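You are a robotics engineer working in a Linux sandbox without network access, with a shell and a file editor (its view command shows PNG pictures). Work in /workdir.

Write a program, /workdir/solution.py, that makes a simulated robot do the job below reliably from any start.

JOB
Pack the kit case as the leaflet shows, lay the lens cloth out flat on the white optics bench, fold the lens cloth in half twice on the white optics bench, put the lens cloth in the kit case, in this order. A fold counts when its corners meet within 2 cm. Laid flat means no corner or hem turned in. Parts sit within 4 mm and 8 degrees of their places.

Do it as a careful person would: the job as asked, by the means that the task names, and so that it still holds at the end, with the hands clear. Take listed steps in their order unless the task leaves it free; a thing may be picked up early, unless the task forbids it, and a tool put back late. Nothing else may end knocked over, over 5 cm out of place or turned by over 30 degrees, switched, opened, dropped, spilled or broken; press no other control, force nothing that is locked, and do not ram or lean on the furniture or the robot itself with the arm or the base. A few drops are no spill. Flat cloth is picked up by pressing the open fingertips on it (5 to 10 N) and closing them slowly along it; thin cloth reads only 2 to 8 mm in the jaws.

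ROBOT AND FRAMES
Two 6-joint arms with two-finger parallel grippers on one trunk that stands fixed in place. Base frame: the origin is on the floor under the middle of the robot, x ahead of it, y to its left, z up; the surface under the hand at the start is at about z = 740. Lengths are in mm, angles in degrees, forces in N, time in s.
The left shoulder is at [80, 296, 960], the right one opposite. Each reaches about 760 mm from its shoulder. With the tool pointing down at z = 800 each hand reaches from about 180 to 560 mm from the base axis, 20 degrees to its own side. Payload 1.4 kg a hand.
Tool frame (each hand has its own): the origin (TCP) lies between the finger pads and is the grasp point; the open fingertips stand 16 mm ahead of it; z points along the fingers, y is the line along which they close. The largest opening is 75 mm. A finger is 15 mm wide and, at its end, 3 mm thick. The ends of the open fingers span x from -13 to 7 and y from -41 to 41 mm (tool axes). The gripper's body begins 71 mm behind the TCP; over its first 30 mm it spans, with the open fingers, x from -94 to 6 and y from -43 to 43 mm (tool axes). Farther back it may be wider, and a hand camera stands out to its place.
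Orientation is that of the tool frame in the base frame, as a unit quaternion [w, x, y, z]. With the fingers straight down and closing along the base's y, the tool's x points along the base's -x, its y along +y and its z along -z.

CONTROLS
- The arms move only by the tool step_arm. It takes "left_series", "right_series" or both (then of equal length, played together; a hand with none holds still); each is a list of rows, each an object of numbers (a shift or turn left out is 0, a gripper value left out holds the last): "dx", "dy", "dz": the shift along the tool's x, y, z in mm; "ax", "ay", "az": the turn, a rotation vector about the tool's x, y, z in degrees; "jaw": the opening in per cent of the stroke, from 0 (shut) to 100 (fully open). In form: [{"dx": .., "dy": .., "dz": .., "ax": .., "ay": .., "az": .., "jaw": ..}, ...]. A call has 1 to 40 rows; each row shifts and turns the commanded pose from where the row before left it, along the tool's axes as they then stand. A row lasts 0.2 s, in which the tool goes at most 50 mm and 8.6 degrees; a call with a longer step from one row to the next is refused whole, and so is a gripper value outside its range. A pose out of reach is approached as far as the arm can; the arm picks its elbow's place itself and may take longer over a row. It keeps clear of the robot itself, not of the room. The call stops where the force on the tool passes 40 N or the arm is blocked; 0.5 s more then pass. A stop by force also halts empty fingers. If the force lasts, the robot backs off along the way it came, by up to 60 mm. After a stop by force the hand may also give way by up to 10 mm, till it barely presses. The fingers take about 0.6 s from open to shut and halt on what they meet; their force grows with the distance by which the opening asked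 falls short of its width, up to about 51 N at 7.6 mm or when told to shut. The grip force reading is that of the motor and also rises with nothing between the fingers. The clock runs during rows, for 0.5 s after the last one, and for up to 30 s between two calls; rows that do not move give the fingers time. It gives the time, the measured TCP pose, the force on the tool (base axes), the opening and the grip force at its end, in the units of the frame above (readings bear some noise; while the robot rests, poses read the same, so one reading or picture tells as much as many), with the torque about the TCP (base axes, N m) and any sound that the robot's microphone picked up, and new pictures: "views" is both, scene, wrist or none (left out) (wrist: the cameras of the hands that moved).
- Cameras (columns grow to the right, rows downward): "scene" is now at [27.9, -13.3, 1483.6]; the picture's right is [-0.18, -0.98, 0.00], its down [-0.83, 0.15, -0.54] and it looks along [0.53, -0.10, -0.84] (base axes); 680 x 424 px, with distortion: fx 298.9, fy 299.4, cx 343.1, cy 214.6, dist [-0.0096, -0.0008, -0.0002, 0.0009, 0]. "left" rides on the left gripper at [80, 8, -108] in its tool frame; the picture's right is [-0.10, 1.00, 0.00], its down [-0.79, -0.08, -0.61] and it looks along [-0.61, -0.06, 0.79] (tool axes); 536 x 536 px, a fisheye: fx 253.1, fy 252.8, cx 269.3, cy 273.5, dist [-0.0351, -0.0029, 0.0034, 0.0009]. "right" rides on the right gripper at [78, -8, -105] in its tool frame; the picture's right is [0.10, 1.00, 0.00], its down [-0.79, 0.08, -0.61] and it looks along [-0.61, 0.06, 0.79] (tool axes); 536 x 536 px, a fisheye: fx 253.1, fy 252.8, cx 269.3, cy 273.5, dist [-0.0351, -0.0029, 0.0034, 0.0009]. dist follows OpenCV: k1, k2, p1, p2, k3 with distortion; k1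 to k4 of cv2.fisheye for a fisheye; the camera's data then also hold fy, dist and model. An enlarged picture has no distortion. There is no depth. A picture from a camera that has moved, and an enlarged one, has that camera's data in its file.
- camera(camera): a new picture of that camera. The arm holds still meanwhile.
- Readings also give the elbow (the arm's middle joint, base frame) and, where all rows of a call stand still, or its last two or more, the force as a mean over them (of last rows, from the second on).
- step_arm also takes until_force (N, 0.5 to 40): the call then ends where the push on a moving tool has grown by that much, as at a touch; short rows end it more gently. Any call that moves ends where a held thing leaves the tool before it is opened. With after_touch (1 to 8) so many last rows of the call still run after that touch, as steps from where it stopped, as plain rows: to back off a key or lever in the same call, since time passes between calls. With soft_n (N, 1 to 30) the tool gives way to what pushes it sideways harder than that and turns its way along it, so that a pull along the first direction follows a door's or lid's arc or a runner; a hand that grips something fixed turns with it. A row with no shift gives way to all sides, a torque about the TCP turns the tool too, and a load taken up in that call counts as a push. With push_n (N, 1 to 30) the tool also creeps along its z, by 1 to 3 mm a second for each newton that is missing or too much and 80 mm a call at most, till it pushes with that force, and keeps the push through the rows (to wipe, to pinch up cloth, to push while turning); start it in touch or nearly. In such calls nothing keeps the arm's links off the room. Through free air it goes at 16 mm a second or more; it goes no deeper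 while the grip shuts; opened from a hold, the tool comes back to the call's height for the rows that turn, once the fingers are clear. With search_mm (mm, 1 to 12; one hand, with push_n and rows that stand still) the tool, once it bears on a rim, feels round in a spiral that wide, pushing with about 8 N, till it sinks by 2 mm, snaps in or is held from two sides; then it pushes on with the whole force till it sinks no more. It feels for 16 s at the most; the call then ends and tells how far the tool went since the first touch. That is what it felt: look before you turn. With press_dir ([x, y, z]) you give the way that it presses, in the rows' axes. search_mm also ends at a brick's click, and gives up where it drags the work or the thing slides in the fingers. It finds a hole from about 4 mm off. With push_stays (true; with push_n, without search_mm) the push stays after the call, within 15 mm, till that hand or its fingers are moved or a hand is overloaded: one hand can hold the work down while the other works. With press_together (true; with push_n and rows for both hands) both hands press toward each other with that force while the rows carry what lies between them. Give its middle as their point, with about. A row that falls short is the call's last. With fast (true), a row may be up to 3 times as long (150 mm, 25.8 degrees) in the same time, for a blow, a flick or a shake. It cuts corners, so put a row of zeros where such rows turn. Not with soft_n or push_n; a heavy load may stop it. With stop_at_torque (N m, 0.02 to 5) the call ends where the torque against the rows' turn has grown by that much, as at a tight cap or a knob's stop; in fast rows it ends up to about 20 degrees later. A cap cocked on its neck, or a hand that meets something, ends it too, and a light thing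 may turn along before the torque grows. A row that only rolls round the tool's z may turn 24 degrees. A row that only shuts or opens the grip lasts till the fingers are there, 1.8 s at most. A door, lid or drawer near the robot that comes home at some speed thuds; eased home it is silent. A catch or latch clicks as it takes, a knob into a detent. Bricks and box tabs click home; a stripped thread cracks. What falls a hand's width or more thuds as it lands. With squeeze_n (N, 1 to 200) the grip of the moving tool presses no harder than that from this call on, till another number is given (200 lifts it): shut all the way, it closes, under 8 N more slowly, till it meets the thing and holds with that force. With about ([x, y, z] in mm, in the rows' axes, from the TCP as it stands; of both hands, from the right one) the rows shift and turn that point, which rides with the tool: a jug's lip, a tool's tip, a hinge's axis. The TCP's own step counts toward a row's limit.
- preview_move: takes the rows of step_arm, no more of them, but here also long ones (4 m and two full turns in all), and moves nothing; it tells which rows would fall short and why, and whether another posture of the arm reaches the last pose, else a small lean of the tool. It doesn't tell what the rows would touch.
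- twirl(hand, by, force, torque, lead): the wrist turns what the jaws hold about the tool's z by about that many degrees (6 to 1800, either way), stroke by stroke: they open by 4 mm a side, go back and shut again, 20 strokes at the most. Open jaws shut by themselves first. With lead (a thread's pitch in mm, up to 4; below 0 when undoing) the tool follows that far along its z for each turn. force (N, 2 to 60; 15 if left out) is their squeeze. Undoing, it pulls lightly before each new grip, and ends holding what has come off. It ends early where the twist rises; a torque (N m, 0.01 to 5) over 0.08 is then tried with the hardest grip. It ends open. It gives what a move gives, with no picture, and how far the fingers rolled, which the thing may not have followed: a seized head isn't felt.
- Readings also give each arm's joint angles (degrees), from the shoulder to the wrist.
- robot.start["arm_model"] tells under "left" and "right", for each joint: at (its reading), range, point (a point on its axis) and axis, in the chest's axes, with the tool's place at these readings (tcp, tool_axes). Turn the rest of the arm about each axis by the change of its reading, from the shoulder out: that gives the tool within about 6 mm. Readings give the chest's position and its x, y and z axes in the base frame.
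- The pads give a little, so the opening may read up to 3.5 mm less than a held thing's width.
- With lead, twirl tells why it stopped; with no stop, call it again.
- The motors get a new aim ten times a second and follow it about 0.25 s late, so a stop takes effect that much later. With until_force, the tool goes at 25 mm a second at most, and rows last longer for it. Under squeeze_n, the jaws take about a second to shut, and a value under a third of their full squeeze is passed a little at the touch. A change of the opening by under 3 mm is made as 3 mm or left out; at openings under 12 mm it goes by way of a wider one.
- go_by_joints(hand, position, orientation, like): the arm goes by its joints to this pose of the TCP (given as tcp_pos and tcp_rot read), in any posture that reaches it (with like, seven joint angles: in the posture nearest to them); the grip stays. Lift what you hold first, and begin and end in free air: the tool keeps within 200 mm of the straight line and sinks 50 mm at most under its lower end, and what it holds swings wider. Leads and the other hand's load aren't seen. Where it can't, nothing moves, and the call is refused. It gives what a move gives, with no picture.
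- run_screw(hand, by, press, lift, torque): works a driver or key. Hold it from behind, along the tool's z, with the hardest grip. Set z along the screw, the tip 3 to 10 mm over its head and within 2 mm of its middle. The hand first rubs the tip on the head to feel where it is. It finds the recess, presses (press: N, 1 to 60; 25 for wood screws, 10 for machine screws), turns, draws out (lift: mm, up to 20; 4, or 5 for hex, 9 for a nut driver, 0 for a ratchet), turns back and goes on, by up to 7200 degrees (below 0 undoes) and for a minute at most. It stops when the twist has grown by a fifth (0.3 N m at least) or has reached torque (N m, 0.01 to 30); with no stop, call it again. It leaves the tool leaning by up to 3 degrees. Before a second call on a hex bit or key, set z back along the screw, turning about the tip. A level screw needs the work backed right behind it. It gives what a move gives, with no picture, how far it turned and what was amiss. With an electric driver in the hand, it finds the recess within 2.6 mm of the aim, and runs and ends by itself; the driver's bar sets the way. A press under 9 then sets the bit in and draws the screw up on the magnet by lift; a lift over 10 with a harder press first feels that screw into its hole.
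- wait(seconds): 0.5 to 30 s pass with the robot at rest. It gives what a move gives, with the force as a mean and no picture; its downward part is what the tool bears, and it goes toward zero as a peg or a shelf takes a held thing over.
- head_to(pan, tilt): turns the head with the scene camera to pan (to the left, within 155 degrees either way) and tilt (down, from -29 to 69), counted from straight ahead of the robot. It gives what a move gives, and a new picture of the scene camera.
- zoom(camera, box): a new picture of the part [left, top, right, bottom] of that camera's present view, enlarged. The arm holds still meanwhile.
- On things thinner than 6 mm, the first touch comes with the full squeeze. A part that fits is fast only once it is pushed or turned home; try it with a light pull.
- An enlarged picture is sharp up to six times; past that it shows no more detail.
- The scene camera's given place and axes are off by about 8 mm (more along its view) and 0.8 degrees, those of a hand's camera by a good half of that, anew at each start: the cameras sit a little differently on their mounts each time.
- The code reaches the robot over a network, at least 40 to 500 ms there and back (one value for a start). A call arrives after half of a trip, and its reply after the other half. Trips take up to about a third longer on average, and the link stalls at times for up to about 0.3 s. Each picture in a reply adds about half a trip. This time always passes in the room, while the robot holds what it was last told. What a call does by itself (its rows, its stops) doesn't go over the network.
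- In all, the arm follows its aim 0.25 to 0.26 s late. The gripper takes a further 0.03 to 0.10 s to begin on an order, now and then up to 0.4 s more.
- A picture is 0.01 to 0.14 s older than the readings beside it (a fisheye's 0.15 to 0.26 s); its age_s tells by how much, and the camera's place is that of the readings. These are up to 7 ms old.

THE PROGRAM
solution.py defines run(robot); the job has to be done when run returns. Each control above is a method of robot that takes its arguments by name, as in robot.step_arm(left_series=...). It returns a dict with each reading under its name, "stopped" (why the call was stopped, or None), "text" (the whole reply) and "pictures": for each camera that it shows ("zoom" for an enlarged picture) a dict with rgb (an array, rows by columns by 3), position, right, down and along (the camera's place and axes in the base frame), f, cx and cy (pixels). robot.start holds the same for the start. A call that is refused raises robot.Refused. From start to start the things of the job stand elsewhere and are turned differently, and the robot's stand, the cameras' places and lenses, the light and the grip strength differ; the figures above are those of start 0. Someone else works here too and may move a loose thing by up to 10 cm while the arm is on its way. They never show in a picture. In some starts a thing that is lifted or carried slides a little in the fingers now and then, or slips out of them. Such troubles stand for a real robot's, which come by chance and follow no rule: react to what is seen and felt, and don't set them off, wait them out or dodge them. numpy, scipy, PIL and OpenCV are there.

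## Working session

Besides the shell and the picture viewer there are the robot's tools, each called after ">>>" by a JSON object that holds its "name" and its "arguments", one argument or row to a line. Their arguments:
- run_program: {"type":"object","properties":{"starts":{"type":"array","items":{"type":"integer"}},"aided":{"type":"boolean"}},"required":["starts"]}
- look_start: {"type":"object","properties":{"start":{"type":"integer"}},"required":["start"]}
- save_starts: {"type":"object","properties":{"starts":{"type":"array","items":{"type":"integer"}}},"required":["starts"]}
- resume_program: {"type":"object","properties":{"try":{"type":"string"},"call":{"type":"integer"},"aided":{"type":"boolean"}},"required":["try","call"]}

Start 0 reads:
t: 0.0
left_tcp_pos: [318.0, 233.6, 959.9]
left_tcp_rot: [-0.001, 0.001, 1.0, -0.001]
left_contact_force: [0.1, -0.9, -0.7]
left_wrist_torque: [-0.02, 0.01, -0.02]
left_opening: 75.1
left_grip_force: 0.1
left_joint angles: [12.4, 8.3, 0.0, 100.2, 71.6, 89.9, 12.3]
left_elbow: [116.9, 287.0, 1221.1]
right_tcp_pos: [295.5, -405.2, 958.3]
right_tcp_rot: [-0.002, 0.002, 1.0, -0.006]
right_contact_force: [0.2, 0.1, -0.3]
right_wrist_torque: [-0.04, -0.03, 0.01]
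right_opening: 75.1
right_grip_force: 0.1
right_joint angles: [-20.3, 6.0, 0.0, 103.2, 70.7, 90.7, -20.1]
right_elbow: [103.9, -315.9, 1223.0]
chest position: [-0.1, 0.1, 959.9]
chest axes: [[1.0, -0.0004, 0.0], [0.0004, 1.0, 0.0], [0.0, 0.0, 1.0]]
head pan, tilt: [-10.2, 57.5]
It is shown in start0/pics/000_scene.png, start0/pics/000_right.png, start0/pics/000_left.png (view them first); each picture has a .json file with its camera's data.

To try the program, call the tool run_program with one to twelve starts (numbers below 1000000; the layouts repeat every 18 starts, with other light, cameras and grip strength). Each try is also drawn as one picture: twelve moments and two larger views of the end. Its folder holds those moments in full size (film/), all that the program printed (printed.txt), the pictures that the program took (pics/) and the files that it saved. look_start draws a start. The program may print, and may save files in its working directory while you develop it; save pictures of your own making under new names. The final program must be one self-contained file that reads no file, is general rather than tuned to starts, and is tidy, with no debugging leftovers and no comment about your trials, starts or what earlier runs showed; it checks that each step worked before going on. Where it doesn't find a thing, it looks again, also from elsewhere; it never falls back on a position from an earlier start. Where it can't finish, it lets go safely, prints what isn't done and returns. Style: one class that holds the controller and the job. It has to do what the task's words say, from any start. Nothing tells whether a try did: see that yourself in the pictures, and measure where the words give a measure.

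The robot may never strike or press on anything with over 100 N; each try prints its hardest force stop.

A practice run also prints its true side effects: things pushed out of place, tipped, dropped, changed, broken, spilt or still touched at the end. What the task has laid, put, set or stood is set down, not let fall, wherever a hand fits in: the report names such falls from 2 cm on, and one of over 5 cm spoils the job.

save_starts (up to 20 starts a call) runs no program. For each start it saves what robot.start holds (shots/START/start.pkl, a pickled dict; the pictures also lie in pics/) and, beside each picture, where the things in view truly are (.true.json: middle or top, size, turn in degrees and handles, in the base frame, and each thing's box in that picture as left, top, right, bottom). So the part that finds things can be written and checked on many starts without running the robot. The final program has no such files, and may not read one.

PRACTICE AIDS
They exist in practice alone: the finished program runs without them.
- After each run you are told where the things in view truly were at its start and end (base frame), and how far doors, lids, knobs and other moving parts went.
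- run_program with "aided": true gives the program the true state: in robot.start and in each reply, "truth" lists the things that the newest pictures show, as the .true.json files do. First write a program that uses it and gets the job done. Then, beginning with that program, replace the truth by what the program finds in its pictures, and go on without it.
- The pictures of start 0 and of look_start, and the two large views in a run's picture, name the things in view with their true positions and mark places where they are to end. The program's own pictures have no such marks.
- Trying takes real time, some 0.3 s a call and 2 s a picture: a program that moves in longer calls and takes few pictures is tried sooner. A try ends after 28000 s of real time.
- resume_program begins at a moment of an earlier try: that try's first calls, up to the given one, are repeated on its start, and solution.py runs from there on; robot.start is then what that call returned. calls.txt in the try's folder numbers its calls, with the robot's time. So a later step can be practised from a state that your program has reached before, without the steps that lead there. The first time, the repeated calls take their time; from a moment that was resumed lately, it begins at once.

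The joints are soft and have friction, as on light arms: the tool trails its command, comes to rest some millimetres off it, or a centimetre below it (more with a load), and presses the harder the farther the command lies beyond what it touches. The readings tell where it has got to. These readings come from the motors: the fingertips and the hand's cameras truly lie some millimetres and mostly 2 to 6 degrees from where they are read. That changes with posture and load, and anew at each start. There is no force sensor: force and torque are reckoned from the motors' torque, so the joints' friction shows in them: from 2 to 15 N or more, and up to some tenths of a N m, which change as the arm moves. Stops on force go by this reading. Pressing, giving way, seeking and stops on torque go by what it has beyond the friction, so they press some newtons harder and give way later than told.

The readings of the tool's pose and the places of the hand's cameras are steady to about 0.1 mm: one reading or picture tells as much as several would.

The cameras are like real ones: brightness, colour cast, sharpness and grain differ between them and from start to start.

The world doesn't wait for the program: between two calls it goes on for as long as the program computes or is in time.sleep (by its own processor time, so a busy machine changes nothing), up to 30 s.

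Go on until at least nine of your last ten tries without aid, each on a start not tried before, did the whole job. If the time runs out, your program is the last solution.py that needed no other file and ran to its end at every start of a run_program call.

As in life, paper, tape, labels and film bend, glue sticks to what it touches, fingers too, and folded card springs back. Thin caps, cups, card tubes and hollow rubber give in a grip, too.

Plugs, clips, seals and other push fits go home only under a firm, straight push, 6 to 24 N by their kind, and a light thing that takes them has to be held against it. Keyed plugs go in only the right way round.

```bash
cd /workdir; ls -laR . | head -50; nproc; free -g; python3 -c "import cv2, scipy, numpy; print(cv2.__version__, scipy.__version__, numpy.__version__)"; pip list 2>/dev/null
```

```text
.:
total 16
drwxr-xr-x  4 agent agent 4096 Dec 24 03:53 .
drwxr-xr-x 22 root  root  4096 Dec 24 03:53 ..
drwxr-xr-x  2 agent agent 4096 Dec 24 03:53 pics
drwxr-xr-x  3 agent agent 4096 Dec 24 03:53 start0

./pics:
total 8
drwxr-xr-x 2 agent agent 4096 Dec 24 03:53 .
drwxr-xr-x 4 agent agent 4096 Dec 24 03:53 ..

./start0:
total 12
drwxr-xr-x 3 agent agent 4096 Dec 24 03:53 .
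drwxr-xr-x 4 agent agent 4096 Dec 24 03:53 ..
drwxr-xr-x 2 agent agent 4096 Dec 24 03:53 pics

./start0/pics:
total 1076
drwxr-xr-x 2 agent agent   4096 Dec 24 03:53 .
drwxr-xr-x 3 agent agent   4096 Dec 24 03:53 ..
-rw-r--r-- 1 agent agent    274 Jan  1  1970 000_left.json
-rw-r--r-- 1 agent agent 361988 Jan  1  1970 000_left.png
-rw-r--r-- 1 agent agent    274 Jan  1  1970 000_right.json
-rw-r--r-- 1 agent agent 303876 Jan  1  1970 000_right.png
-rw-r--r-- 1 agent agent    275 Jan  1  1970 000_scene.json
-rw-r--r-- 1 agent agent 406134 Jan  1  1970 000_scene.png
2
               total        used        free      shared  buff/cache   available
Mem:               3           0           3           0           0           3
Swap:              0           0           0
4.12.0 1.16.1 2.3.5
```

View /workdir/start0/pics/000_scene.png

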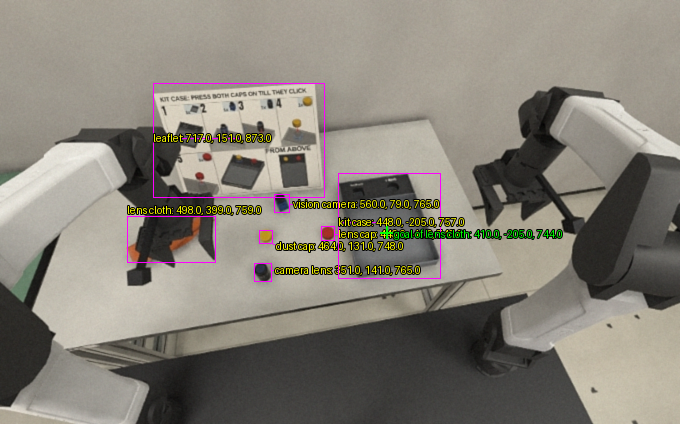

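View /workdir/start0/pics/000_right.png

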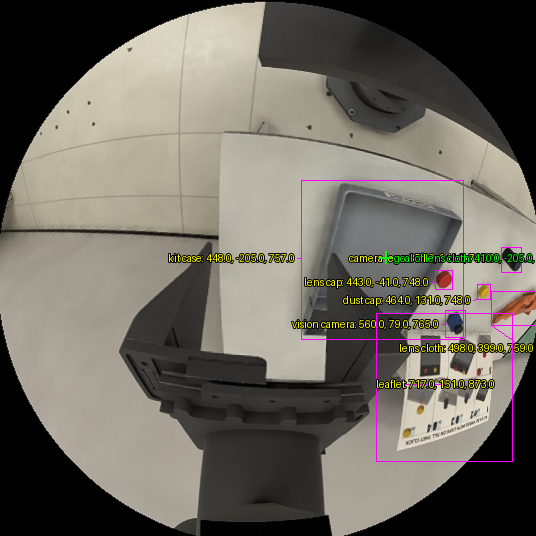

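View /workdir/start0/pics/000_left.png

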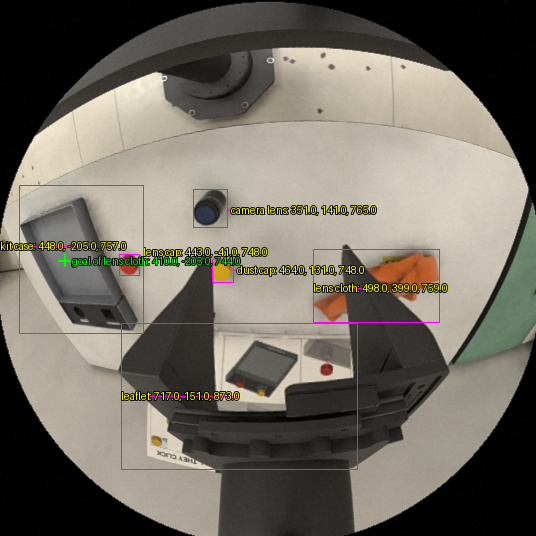

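>>> {"name": "save_starts", "arguments": {
  "starts": [0,1,2,3,4,5,6,7,8,9,10,11,12,13,14,15,16,17]
}}

```text
shots/0: start.pkl, pics/000_scene.true.json, pics/000_right.true.json, pics/000_left.true.json
shots/1: start.pkl, pics/000_scene.true.json, pics/000_right.true.json, pics/000_left.true.json
shots/2: start.pkl, pics/000_scene.true.json, pics/000_right.true.json, pics/000_left.true.json
shots/3: start.pkl, pics/000_scene.true.json, pics/000_right.true.json, pics/000_left.true.json
shots/4: start.pkl, pics/000_scene.true.json, pics/000_right.true.json, pics/000_left.true.json
shots/5: start.pkl, pics/000_scene.true.json, pics/000_right.true.json, pics/000_left.true.json
shots/6: start.pkl, pics/000_scene.true.json, pics/000_right.true.json, pics/000_left.true.json
shots/7: start.pkl, pics/000_scene.true.json, pics/000_right.true.json, pics/000_left.true.json
shots/8: start.pkl, pics/000_scene.true.json, pics/000_right.true.json, pics/000_left.true.json
shots/9: start.pkl, pics/000_scene.true.json, pics/000_right.true.json, pics/000_left.true.json
shots/10: start.pkl, pics/000_scene.true.json, pics/000_right.true.json, pics/000_left.true.json
shots/11: start.pkl, pics/000_scene.true.json, pics/000_right.true.json, pics/000_left.true.json
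shots/12: start.pkl, pics/000_scene.true.json, pics/000_right.true.json, pics/000_left.true.json
shots/13: start.pkl, pics/000_scene.true.json, pics/000_right.true.json, pics/000_left.true.json
shots/14: start.pkl, pics/000_scene.true.json, pics/000_right.true.json, pics/000_left.true.json
shots/15: start.pkl, pics/000_scene.true.json, pics/000_right.true.json, pics/000_left.true.json
shots/16: start.pkl, pics/000_scene.true.json, pics/000_right.true.json, pics/000_left.true.json
shots/17: start.pkl, pics/000_scene.true.json, pics/000_right.true.json, pics/000_left.true.json
```

```bash
cd /workdir; cat start0/pics/*.json; ls -R shots | head -30; cat shots/0/pics/*scene.true.json
```

```text
{"position": [239.1, 240.9, 1068.0], "right": [0.0992, 0.9951, -0.0017], "down": [0.7876, -0.0775, 0.6113], "along": [0.6082, -0.062, -0.7914], "f": 253.1, "cx": 269.3, "cy": 273.5, "fy": 252.8, "dist": [-0.0351, -0.0029, 0.0034, 0.0009], "model": "fisheye", "age_s": 0.232}{"position": [217.4, -412.1, 1064.6], "right": [-0.0947, 0.9954, -0.0112], "down": [0.7886, 0.0819, 0.6094], "along": [0.6076, 0.0489, -0.7928], "f": 253.1, "cx": 269.3, "cy": 273.5, "fy": 252.8, "dist": [-0.0351, -0.0029, 0.0034, 0.0009], "model": "fisheye", "age_s": 0.16}{"position": [27.9, -13.3, 1483.6], "right": [-0.1769, -0.9842, 0.0], "down": [-0.8302, 0.1492, -0.5371], "along": [0.5286, -0.095, -0.8435], "f": 298.9, "cx": 343.1, "cy": 214.6, "fy": 299.4, "dist": [-0.0096, -0.0008, -0.0002, 0.0009, 0], "model": "radial", "age_s": 0.033}shots:
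0
1
10
11
12
13
14
15
16
17
2
3
4
5
6
7
8
9

shots/0:
pics
start.pkl

shots/0/pics:
000_left.json
000_left.png
000_left.true.json
000_right.json
000_right.png
{"time_s": 0.0, "things": [{"name": "vision camera", "centre": [560.0, 79.0, 765.0], "size": [29.0, 29.0, 50.0], "yaw": -160.0, "tilt": 0, "foot_top_z": [740.0, 790.0], "box": [274, 194, 289, 212]}, {"name": "camera lens", "centre": [351.0, 141.0, 765.0], "size": [34.0, 34.0, 50.0], "yaw": 131.0, "tilt": 0, "foot_top_z": [740.0, 790.0], "box": [254, 263, 271, 281]}, {"name": "dust cap", "centre": [464.0, 131.0, 748.0], "size": [34.0, 34.0, 16.0], "yaw": 33.0, "tilt": 0, "foot_top_z": [740.0, 756.0], "box": [259, 230, 272, 243]}, {"name": "lens cap", "centre": [443.0, -41.0, 748.0], "size": [36.0, 36.0, 16.0], "yaw": -111.0, "tilt": 0, "foot_top_z": [740.0, 756.0], "box": [321, 226, 334, 240]}, {"name": "lens cloth", "centre": [498.0, 399.0, 759.0], "corners": [[545.0, 277.0, 745.0], [591.0, 322.0, 741.0], [483.0, 490.0, 772.0], [438.0, 452.0, 752.0]], "top_z": 797.0, "own_corners": [[455.0, 454.0, 741.0], [518.0, 403.0, 741.0], [588.0, 308.0, 741.0], [580.0, 405.0, 742.0]], "lies_open": 0.2, "box": [127, 216, 215, 262]}, {"name": "white optics bench", "top": [555.0, 120.0, 740.0], "size": [1180.0, 590.0], "yaw": -90.0}, {"name": "kit case", "top": [410.0, -205.0, 744.0], "size": [214.0, 214.0], "yaw": -90.0}, {"name": "kit case", "centre": [448.0, -205.0, 757.0], "size": [220.0, 296.0, 34.0], "yaw": -90.0, "tilt": 0, "foot_top_z": [740.0, 774.0], "box": [338, 173, 440, 278]}, {"name": "leaflet", "centre": [717.0, 151.0, 873.0], "size": [420.0, 193.0, 265.0], "yaw": -95.0, "tilt": 0, "foot_top_z": [740.0, 1005.0], "box": [153, 83, 324, 197]}]}
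```

```bash
cd /workdir; mkdir -p dev; cat > dev/summ.py <<'E'
import json,glob,pickle,numpy as np
for s in range(18):
    T={}
    for c in ['scene','left','right']:
        for t in json.load(open(f'shots/{s}/pics/000_{c}.true.json'))['things']:
            k=t['name']+('_top' if 'top' in t else '')
            T[k]=t
    st=pickle.load(open(f'shots/{s}/start.pkl','rb'))
    print(s, 'L',np.round(st['left_tcp_pos']),'R',np.round(st['right_tcp_pos']), 'chest',st['chest position'])
    print('   ',' | '.join(f"{k.replace('white optics ','')} {[int(v) for v in (t.get('centre') or t.get('top'))]} {int(t.get('yaw',0))}" + (f" {[int(v) for v in t['size']]}" if ('case' in k or 'bench' in k) and 'case_top' not in k else '')+(f" open{t['lies_open']}" if 'lies_open' in t else '') for k,t in T.items() if 'case_top' not in k))
st=pickle.load(open('shots/0/start.pkl','rb'))
print(st.keys()); print(st['arm_model'])
E
python3 dev/summ.py
python3 - <<'E'
from PIL import Image
for k in range(2):
    W=Image.new('RGB',(680*3,424*3))
    for i in range(9):
        W.paste(Image.open(f'/workdir/shots/{k*9+i}/pics/000_scene.png'),((i%3)*680,(i//3)*424))
    W.save(f'/workdir/dev/m{k}.png')
E
```

```text
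0 L [318. 234. 960.] R [ 296. -405.  958.] chest [-0.1, 0.1, 959.9]
    vision camera [560, 79, 765] -160 | camera lens [351, 141, 765] 131 | dust cap [464, 131, 748] 33 | lens cap [443, -41, 748] -111 | lens cloth [498, 399, 759] 0 open0.2 | bench_top [555, 120, 740] -90 [1180, 590] | kit case [448, -205, 757] -90 [220, 296, 34] | leaflet [717, 151, 873] -95
1 L [303. 139. 960.] R [ 305. -134.  960.] chest [0.1, 0.0, 960.0]
    vision camera [482, -136, 765] 140 | camera lens [545, -20, 765] -37 | dust cap [380, -102, 748] 70 | lens cap [686, -204, 748] 78 | lens cloth [482, 329, 760] 0 open0.21 | bench_top [605, -30, 740] -90 [1180, 590] | kit case [498, -355, 757] -90 [220, 296, 34]
2 L [270.  43. 962.] R [ 316. -235.  960.] chest [-0.1, 0.0, 960.1]
    vision camera [576, -184, 765] -124 | camera lens [466, -75, 765] 121 | dust cap [387, -229, 748] 40 | lens cap [566, -73, 748] -89 | lens cloth [431, 240, 763] 0 open0.2 | bench_top [555, -80, 740] -90 [1180, 590] | kit case [448, -405, 757] -90 [220, 296, 34]
3 L [271.  39. 961.] R [ 349. -184.  960.] chest [0.1, 0.1, 960.1]
    vision camera [490, -162, 765] -165 | camera lens [558, -208, 765] -121 | dust cap [407, -228, 748] -48 | lens cap [318, -38, 748] -152 | lens cloth [425, 165, 761] 0 open0.2 | bench_top [555, -80, 740] -90 [1180, 590] | kit case [448, -405, 757] -90 [220, 296, 34] | leaflet [721, -88, 873] -94
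4 L [298. 148. 988.] R [264. -66. 989.] chest [-0.1, 0.1, 960.0]
    vision camera [477, -101, 765] 147 | camera lens [536, 35, 765] -97 | dust cap [482, 60, 748] -76 | lens cap [574, -24, 748] 88 | lens cloth [486, 295, 760] 0 open0.19 | bench_top [555, 70, 740] -90 [1180, 590] | kit case [448, -255, 757] -90 [220, 296, 34]
5 L [315. 110. 961.] R [ 350. -178.  960.] chest [-0.2, 0.0, 960.0]
    vision camera [475, -211, 765] -106 | camera lens [523, -100, 765] -37 | dust cap [416, -83, 748] -168 | lens cap [610, -145, 748] 8 | lens cloth [503, 167, 760] 0 open0.2 | bench_top [555, -80, 740] -90 [1180, 590] | kit case [448, -405, 757] -90 [220, 296, 34] | leaflet [750, -41, 873] -91
6 L [266.  59. 999.] R [ 314. -238.  960.] chest [0.1, 0.0, 960.0]
    vision camera [491, -123, 765] -29 | camera lens [322, -232, 765] 62 | dust cap [586, -213, 748] 26 | lens cap [570, -135, 748] 40 | lens cloth [485, 167, 759] 0 open0.21 | bench_top [555, -130, 740] -90 [1180, 590] | kit case [448, -455, 757] -90 [220, 296, 34]
7 L [301. 146. 980.] R [ 316. -110.  960.] chest [-0.1, -0.1, 959.9]
    vision camera [530, -49, 765] -51 | camera lens [507, 56, 765] 70 | dust cap [471, -36, 748] 99 | lens cap [395, -24, 748] -153 | lens cloth [546, 426, 757] 0 open0.21 | bench_top [605, 70, 740] -90 [1180, 590] | kit case [498, -255, 757] -90 [220, 296, 34]
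8 L [272.  34. 961.] R [ 323. -279.  960.] chest [0.0, 0.1, 960.2]
    vision camera [352, -217, 765] 73 | camera lens [446, -209, 765] 82 | dust cap [320, -154, 748] -36 | lens cap [480, -141, 748] 65 | lens cloth [471, 145, 758] 0 open0.21 | bench_top [505, -130, 740] -90 [1180, 590] | kit case [398, -455, 757] -90 [220, 296, 34] | leaflet [699, -165, 873] -89
9 L [302. 143. 987.] R [ 306. -133. 1008.] chest [0.1, -0.1, 959.8]
    vision camera [506, -152, 765] -113 | camera lens [562, -63, 765] -42 | dust cap [381, -68, 748] 40 | lens cap [483, 11, 748] 77 | lens cloth [430, 273, 758] 0 open0.22 | bench_top [555, 20, 740] -90 [1180, 590] | kit case [448, -305, 757] -90 [220, 296, 34] | leaflet [725, 111, 873] -89
10 L [336. 210. 961.] R [ 295. -407.  957.] chest [-0.2, 0.0, 960.0]
    vision camera [395, 115, 765] 153 | camera lens [563, 64, 765] 145 | dust cap [386, -39, 748] 63 | lens cap [534, 147, 748] 178 | lens cloth [489, 440, 756] 0 open0.21 | bench_top [555, 120, 740] -90 [1180, 590] | kit case [448, -205, 757] -90 [220, 296, 34] | leaflet [735, 81, 873] -95
11 L [298. 146. 960.] R [ 302. -142.  960.] chest [0.0, 0.1, 960.1]
    vision camera [513, 26, 765] 54 | camera lens [488, -62, 765] -116 | dust cap [383, -39, 748] 89 | lens cap [325, -139, 748] -154 | lens cloth [499, 335, 760] 0 open0.22 | kit case [448, -305, 757] -90 [220, 296, 34]
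12 L [266.  62. 961.] R [ 352. -176.  963.] chest [-0.0, -0.1, 959.9]
    vision camera [489, -26, 765] -128 | camera lens [555, -95, 765] 78 | dust cap [390, -163, 748] 20 | lens cap [545, -181, 748] -34 | lens cloth [534, 214, 762] 0 open0.21 | bench_top [605, -30, 740] -90 [1180, 590] | kit case [498, -355, 757] -90 [220, 296, 34]
13 L [321.  83. 961.] R [ 330. -219.  960.] chest [-0.2, 0.0, 959.9]
    vision camera [451, -237, 765] -73 | camera lens [380, -245, 765] -162 | dust cap [465, -158, 748] 168 | lens cap [382, -180, 748] 158 | lens cloth [371, 186, 755] 0 open0.29 | bench_top [505, -80, 740] -90 [1180, 590] | kit case [398, -405, 757] -90 [220, 296, 34] | leaflet [673, -49, 873] -85
14 L [265.  65. 961.] R [ 300. -148.  982.] chest [0.1, 0.1, 959.9]
    vision camera [523, -86, 765] 155 | camera lens [534, -165, 765] -27 | dust cap [274, -60, 748] -130 | lens cap [441, -71, 748] 48 | lens cloth [413, 240, 760] 0 open0.21 | bench_top [505, -30, 740] -90 [1180, 590] | kit case [398, -355, 757] -90 [220, 296, 34] | leaflet [685, -63, 873] -90
15 L [272.  25. 960.] R [ 277. -278.  961.] chest [-0.1, -0.1, 960.0]
    vision camera [571, -282, 765] 108 | camera lens [369, -237, 765] -18 | dust cap [468, -131, 748] -14 | lens cap [464, -246, 748] 96 | lens cloth [450, 204, 761] 0 open0.19 | bench_top [505, -130, 740] -90 [1180, 590] | kit case [398, -455, 757] -90 [220, 296, 34]
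16 L [341. 202. 960.] R [ 316. -105.  960.] chest [0.1, -0.2, 960.0]
    vision camera [501, -34, 765] 82 | camera lens [541, 19, 765] -179 | dust cap [417, -28, 748] -109 | lens cap [355, -81, 748] 161 | lens cloth [556, 366, 761] 0 open0.2 | bench_top [605, 70, 740] -90 [1180, 590] | kit case [498, -255, 757] -90 [220, 296, 34] | leaflet [706, 94, 873] -87
17 L [266.  64. 983.] R [ 310. -243.  960.] chest [0.1, 0.0, 960.0]
    vision camera [545, -197, 765] 39 | camera lens [503, -135, 765] 13 | dust cap [436, -202, 748] 13 | lens cap [320, -110, 748] 53 | lens cloth [442, 260, 759] 0 open0.22 | bench_top [555, -80, 740] -90 [1180, 590] | kit case [448, -405, 757] -90 [220, 296, 34]
dict_keys(['stopped', 'text', 't', 'left_tcp_pos', 'left_tcp_rot', 'left_contact_force', 'left_wrist_torque', 'left_opening', 'left_grip_force', 'left_joint angles', 'left_elbow', 'right_tcp_pos', 'right_tcp_rot', 'right_contact_force', 'right_wrist_torque', 'right_opening', 'right_grip_force', 'right_joint angles', 'right_elbow', 'chest position', 'chest axes', 'head pan, tilt', 'pictures', 'arm_model'])
{'left': {'at': [12.39, 8.34, 0.0, 100.18, 71.57, 89.88, 12.28], 'range': [[-148.0, 173.0], [-88.0, 118.0], [0.0, 0.0], [2.0, 175.0], [-88.0, 88.0], [2.0, 178.0], [-118.0, 118.0]], 'point': [[60.0, 300.0, -40.9], [79.5, 295.7, 0.0], [79.5, 295.7, 0.0], [116.9, 287.5, 261.2], [362.5, 233.5, 240.2], [400.9, 225.1, 166.2], [362.3, 233.5, 130.9]], 'axis': [[0.0, 0.0, -1.0], [0.2146, 0.9767, 0.0], [0.0, 0.0, 0.0], [0.2146, 0.9767, 0.0], [0.2146, 0.9767, 0.0], [0.9767, -0.2146, -0.0017], [0.0021, 0.0017, 1.0]], 'slides': [False, False, False, False, False, False, False], 'tcp': [318.0, 233.4, 0.0], 'tool_axes': [[-1.0, 0.002, 0.0021], [0.002, 1.0, -0.0017], [-0.0021, -0.0017, -1.0]]}, 'right': {'at':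 [-20.26, 5.97, 0.0, 103.24, 70.73, 90.67, -20.07], 'range': [[-148.0, 173.0], [-88.0, 118.0], [0.0, 0.0], [2.0, 175.0], [-88.0, 88.0], [2.0, 178.0], [-118.0, 118.0]], 'point': [[60.0, -300.0, -40.9], [78.8, -306.9, 0.0], [78.8, -306.9, 0.0], [104.6, -316.4, 262.6], [340.1, -403.3, 238.6], [377.2, -417.1, 164.6], [340.1, -403.8, 129.3]], 'axis': [[0.0, 0.0, 1.0], [0.3462, 0.9382, 0.0], [0.0, 0.0, 0.0], [0.3462, 0.9382, 0.0], [0.3462, 0.9382, 0.0], [-0.9382, 0.3462, -0.001], [-0.0031, -0.0114, -0.9999]], 'slides': [False, False, False, False, False, False, False], 'tcp': [295.7, -405.1, -1.6], 'tool_axes': [[-1.0, 0.0032, 0.0031], [0.0032, 0.9999, -0.0114], [-0.0031, -0.0114, -0.9999]]}}
```

View /workdir/dev/m0.png

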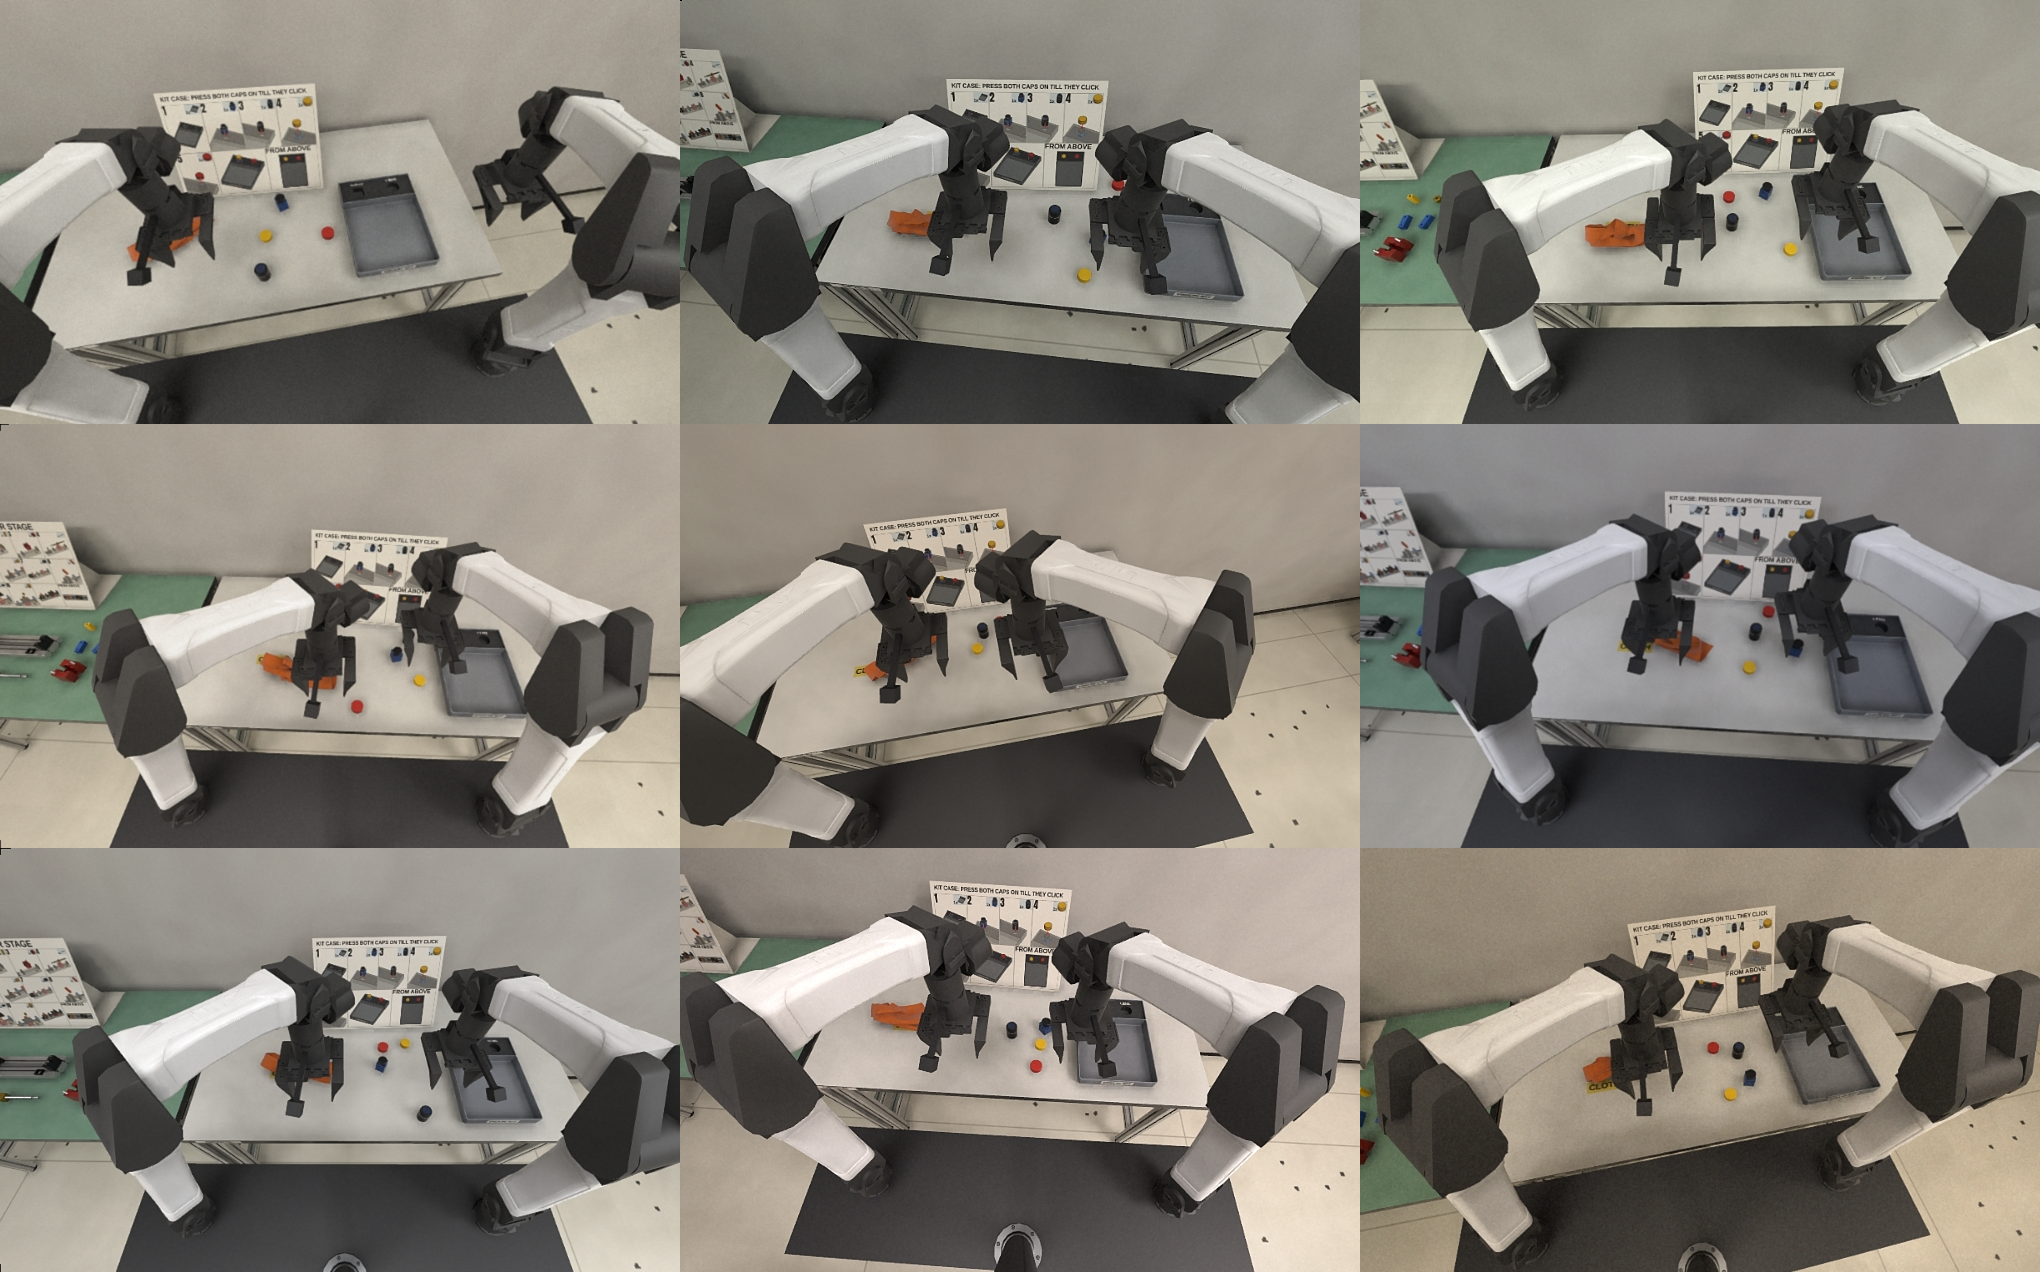

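View /workdir/dev/m1.png

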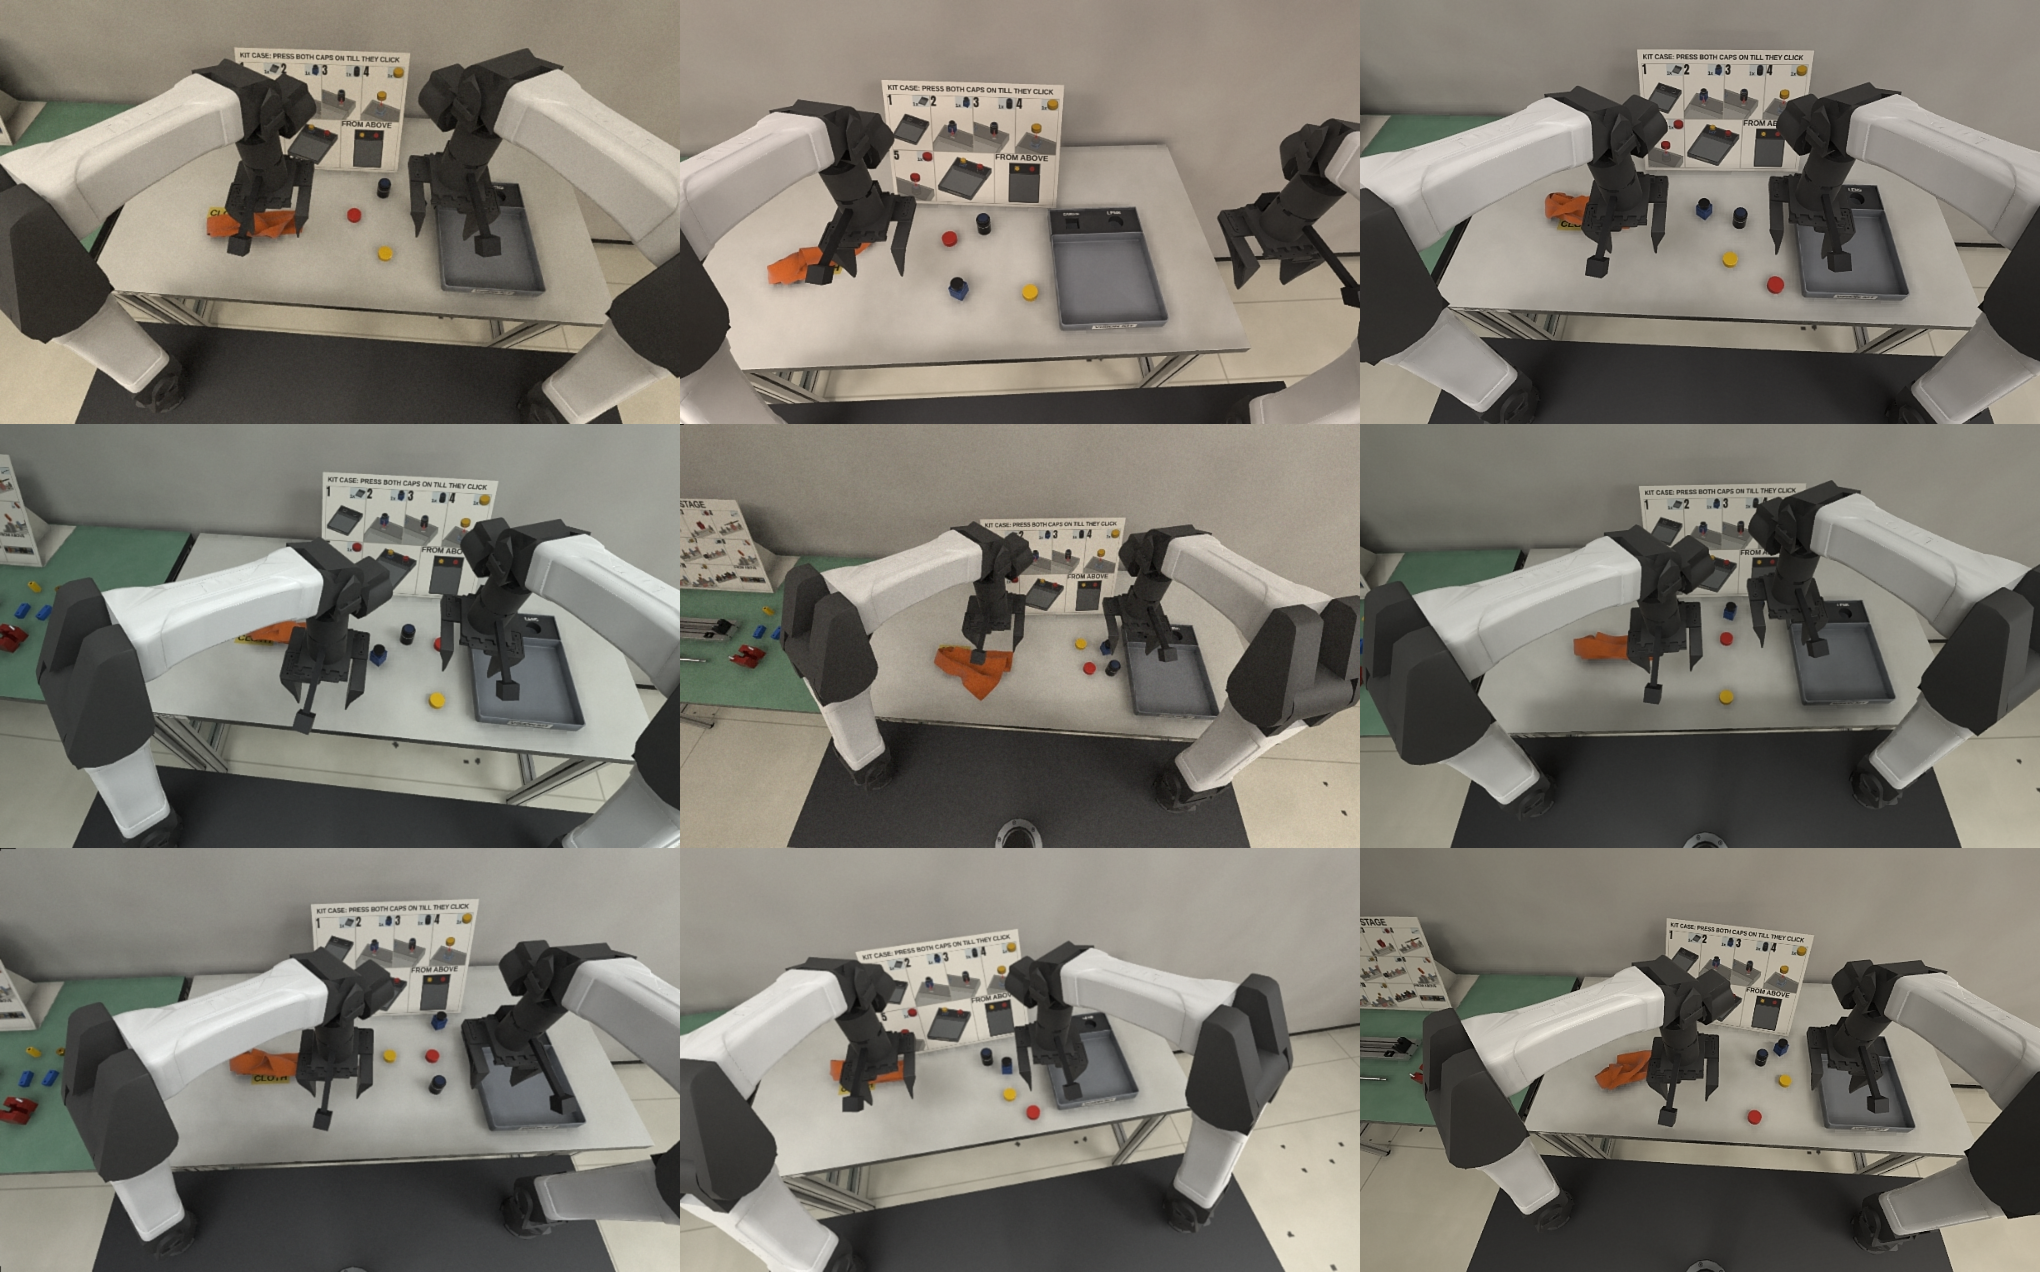

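```bash
cd /workdir; cat > solution.py <<'E'
import numpy as np, pickle, time
from scipy.spatial.transform import Rotation as Rot
def R_of(q): return Rot.from_quat([q[1],q[2],q[3],q[0]])
def rows(p0,R0,p1,R1,step=45,jaw=None):
    rv=(R0.inv()*R1).as_rotvec()
    n=int(max(1,np.ceil(np.linalg.norm(p1-p0)/step),np.ceil(np.degrees(np.linalg.norm(rv))/8)))
    out=[]
    for i in range(n):
        Ri=R0*Rot.from_rotvec(rv*i/n)
        d=Ri.inv().apply((p1-p0)/n); a=np.degrees(rv/n)
        out.append(dict(dx=d[0],dy=d[1],dz=d[2],ax=a[0],ay=a[1],az=a[2]))
    return out
def proj(pic,P):
    d=np.array(P)-pic['position']
    z=d@pic['along']
    return pic['cx']+pic['f']*(d@pic['right'])/z, pic['cy']+pic['f']*(d@pic['down'])/z
def run(robot):
    s=robot.start
    print(s['text'])
    T={t['name']:t for t in s['truth']}
    L=rows(np.array(s['left_tcp_pos']),R_of(s['left_tcp_rot']),np.array([250,520,980.]),Rot.from_euler('z',30,degrees=True)*Rot.from_quat([0,1,0,0]))
    R=rows(np.array(s['right_tcp_pos']),R_of(s['right_tcp_rot']),np.array([250,-520,980.]),Rot.from_euler('z',-30,degrees=True)*Rot.from_quat([0,1,0,0]))
    n=max(len(L),len(R))
    L+=[{}]*(n-len(L)); R+=[{}]*(n-len(R))
    t0=time.time()
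    r=robot.step_arm(left_series=L,right_series=R,views='both')
    print(time.time()-t0, r['text']); print({k:v for k,v in r.items() if k not in('text','pictures')})
    t0=time.time()
    r=robot.head_to(pan=5,tilt=55)
    print(time.time()-t0, r['text'])
    pic=r['pictures']['scene']
    for name,w in [('leaflet',100),('kit case',80),('vision camera',25),('camera lens',25),('dust cap',25),('lens cloth',60)]:
        u,v=proj(pic,T[name]['centre'])
        t0=time.time()
        z=robot.zoom(camera='scene',box=[int(u-w),int(v-w*.7),int(u+w),int(v+w*.7)])
        print(time.time()-t0, z['text'], z.keys(), {k:(v if k!='rgb' else v.shape) for k,v in z['pictures']['zoom'].items()})
    u,v=proj(pic,T['leaflet']['centre'])
    for du in (-42,42):
      for dv in (-25,25):
        robot.zoom(camera='scene',box=[int(u+du-48),int(v+dv-30),int(u+du+48),int(v+dv+30)])
E
```

```text
(no output)
```

>>> {"name": "run_program", "arguments": {
  "starts": [0],
  "aided": true
}}

```text
start 0: the program ran to its end; ended at 7 s after 12 calls; force stops 0; side effects: none; picture: runs/002_start0/film.png
truly, at the start (base frame, mm): vision camera middle [560.0, 79.0, 765.0], turned -160.0 degrees; camera lens middle [351.0, 141.0, 765.0], turned 131.0 degrees; dust cap middle [464.0, 131.0, 748.0], turned 33.0 degrees; lens cap middle [443.0, -41.0, 748.0], turned -111.0 degrees; lens cloth middle [498.0, 399.0, 759.0], its own corners [[455.0, 454.0, 741.0], [518.0, 403.0, 741.0], [588.0, 308.0, 741.0], [580.0, 405.0, 742.0]], 20% lying open; white optics bench top [555.0, 120.0, 740.0], turned -90.0 degrees; kit case top [410.0, -205.0, 744.0], turned -90.0 degrees; kit case middle [448.0, -205.0, 757.0], turned -90.0 degrees; leaflet middle [717.0, 151.0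, 873.0], turned -95.0 degrees
truly, at the end (base frame, mm): vision camera middle [560.0, 79.0, 765.0], turned -160.0 degrees; camera lens middle [351.0, 141.0, 765.0], turned 131.0 degrees; dust cap middle [464.0, 131.0, 748.0], turned 33.0 degrees; lens cap middle [443.0, -41.0, 748.0], turned -111.0 degrees; lens cloth middle [498.0, 399.0, 759.0], its own corners [[455.0, 454.0, 741.0], [518.0, 403.0, 741.0], [588.0, 308.0, 741.0], [580.0, 405.0, 742.0]], 20% lying open; white optics bench top [555.0, 120.0, 740.0], turned -90.0 degrees; kit case top [410.0, -205.0, 744.0], turned -90.0 degrees
an f, cx and cy of its own dict_keys(['stopped', 'text', '3.02 times; it has an f, cx and cy of its own', 'truth', 'pictures']) {'position': array([  32. ,    6.6, 1487.1]), 'right': array([ 0.0847, -0.9964,  0.    ]), 'down': array([-0.8155, -0.0693, -0.5746]), 'along': array([ 0.5725,  0.0487, -0.8184]), 'f': 901.4, 'cx': 428.8, 'cy': 428.1, 'age_s': 0.029, 'rgb': (423, 680, 3)}
0.7902076244354248 3.78 times; it has an f, cx and cy of its own dict_keys(['stopped', 'text', '3.78 times; it has an f, cx and cy of its own', 'truth', 'pictures']) {'position': array([  32. ,    6.6, 1487.1]), 'right': array([ 0.0847, -0.9964,  0.    ]), 'down': array([-0.8155, -0.0693, -0.5746]), 'along': array([ 0.5725,  0.0487, -0.8184]), 'f': 1128.5, 'cx': 3.6, 'cy': 85.1, 'age_s': 0.03, 'rgb': (423, 680, 3)}
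0.7952888011932373 12.12 times; it has an f, cx and cy of its own dict_keys(['stopped', 'text', '12.12 times; it has an f, cx and cy of its own', 'truth', 'pictures']) {'position': array([  32. ,    6.6, 1487.1]), 'right': array([ 0.0847, -0.9964,  0.    ]), 'down': array([-0.8155, -0.0693, -0.5746]), 'along': array([ 0.5725,  0.0487, -0.8184]), 'f': 3622.9, 'cx': 462.4, 'cy': 297.7, 'age_s': 0.03, 'rgb': (423, 680, 3)}
0.8423326015472412 12.09 times; it has an f, cx and cy of its own dict_keys(['stopped', 'text', '12.09 times; it has an f, cx and cy of its own', 'truth', 'pictures']) {'position': array([  32. ,    6.6, 1487.1]), 'right': array([ 0.0847, -0.9964,  0.    ]), 'down': array([-0.8155, -0.0693, -0.5746]), 'along': array([ 0.5725,  0.0487, -0.8184]), 'f': 3614.3, 'cx': 838.1, 'cy': -451.8, 'age_s': 0.041, 'rgb': (423, 680, 3)}
0.7916815280914307 12.12 times; it has an f, cx and cy of its own dict_keys(['stopped', 'text', '12.12 times; it has an f, cx and cy of its own', 'truth', 'pictures']) {'position': array([  32. ,    6.6, 1487.1]), 'right': array([ 0.0847, -0.9964,  0.    ]), 'down': array([-0.8155, -0.0693, -0.5746]), 'along': array([ 0.5725,  0.0487, -0.8184]), 'f': 3622.9, 'cx': 717.2, 'cy': -53.7, 'age_s': 0.029, 'rgb': (423, 680, 3)}
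0.8482062816619873 5.03 times; it has an f, cx and cy of its own dict_keys(['stopped', 'text', '5.03 times; it has an f, cx and cy of its own', 'truth', 'pictures']) {'position': array([  32. ,    6.6, 1487.1]), 'right': array([ 0.0847, -0.9964,  0.    ]), 'down': array([-0.8155, -0.0693, -0.5746]), 'along': array([ 0.5725,  0.0487, -0.8184]), 'f': 1502.3, 'cx': 946.2, 'cy': 194.4, 'age_s': 0.04, 'rgb': (423, 680, 3)}
```

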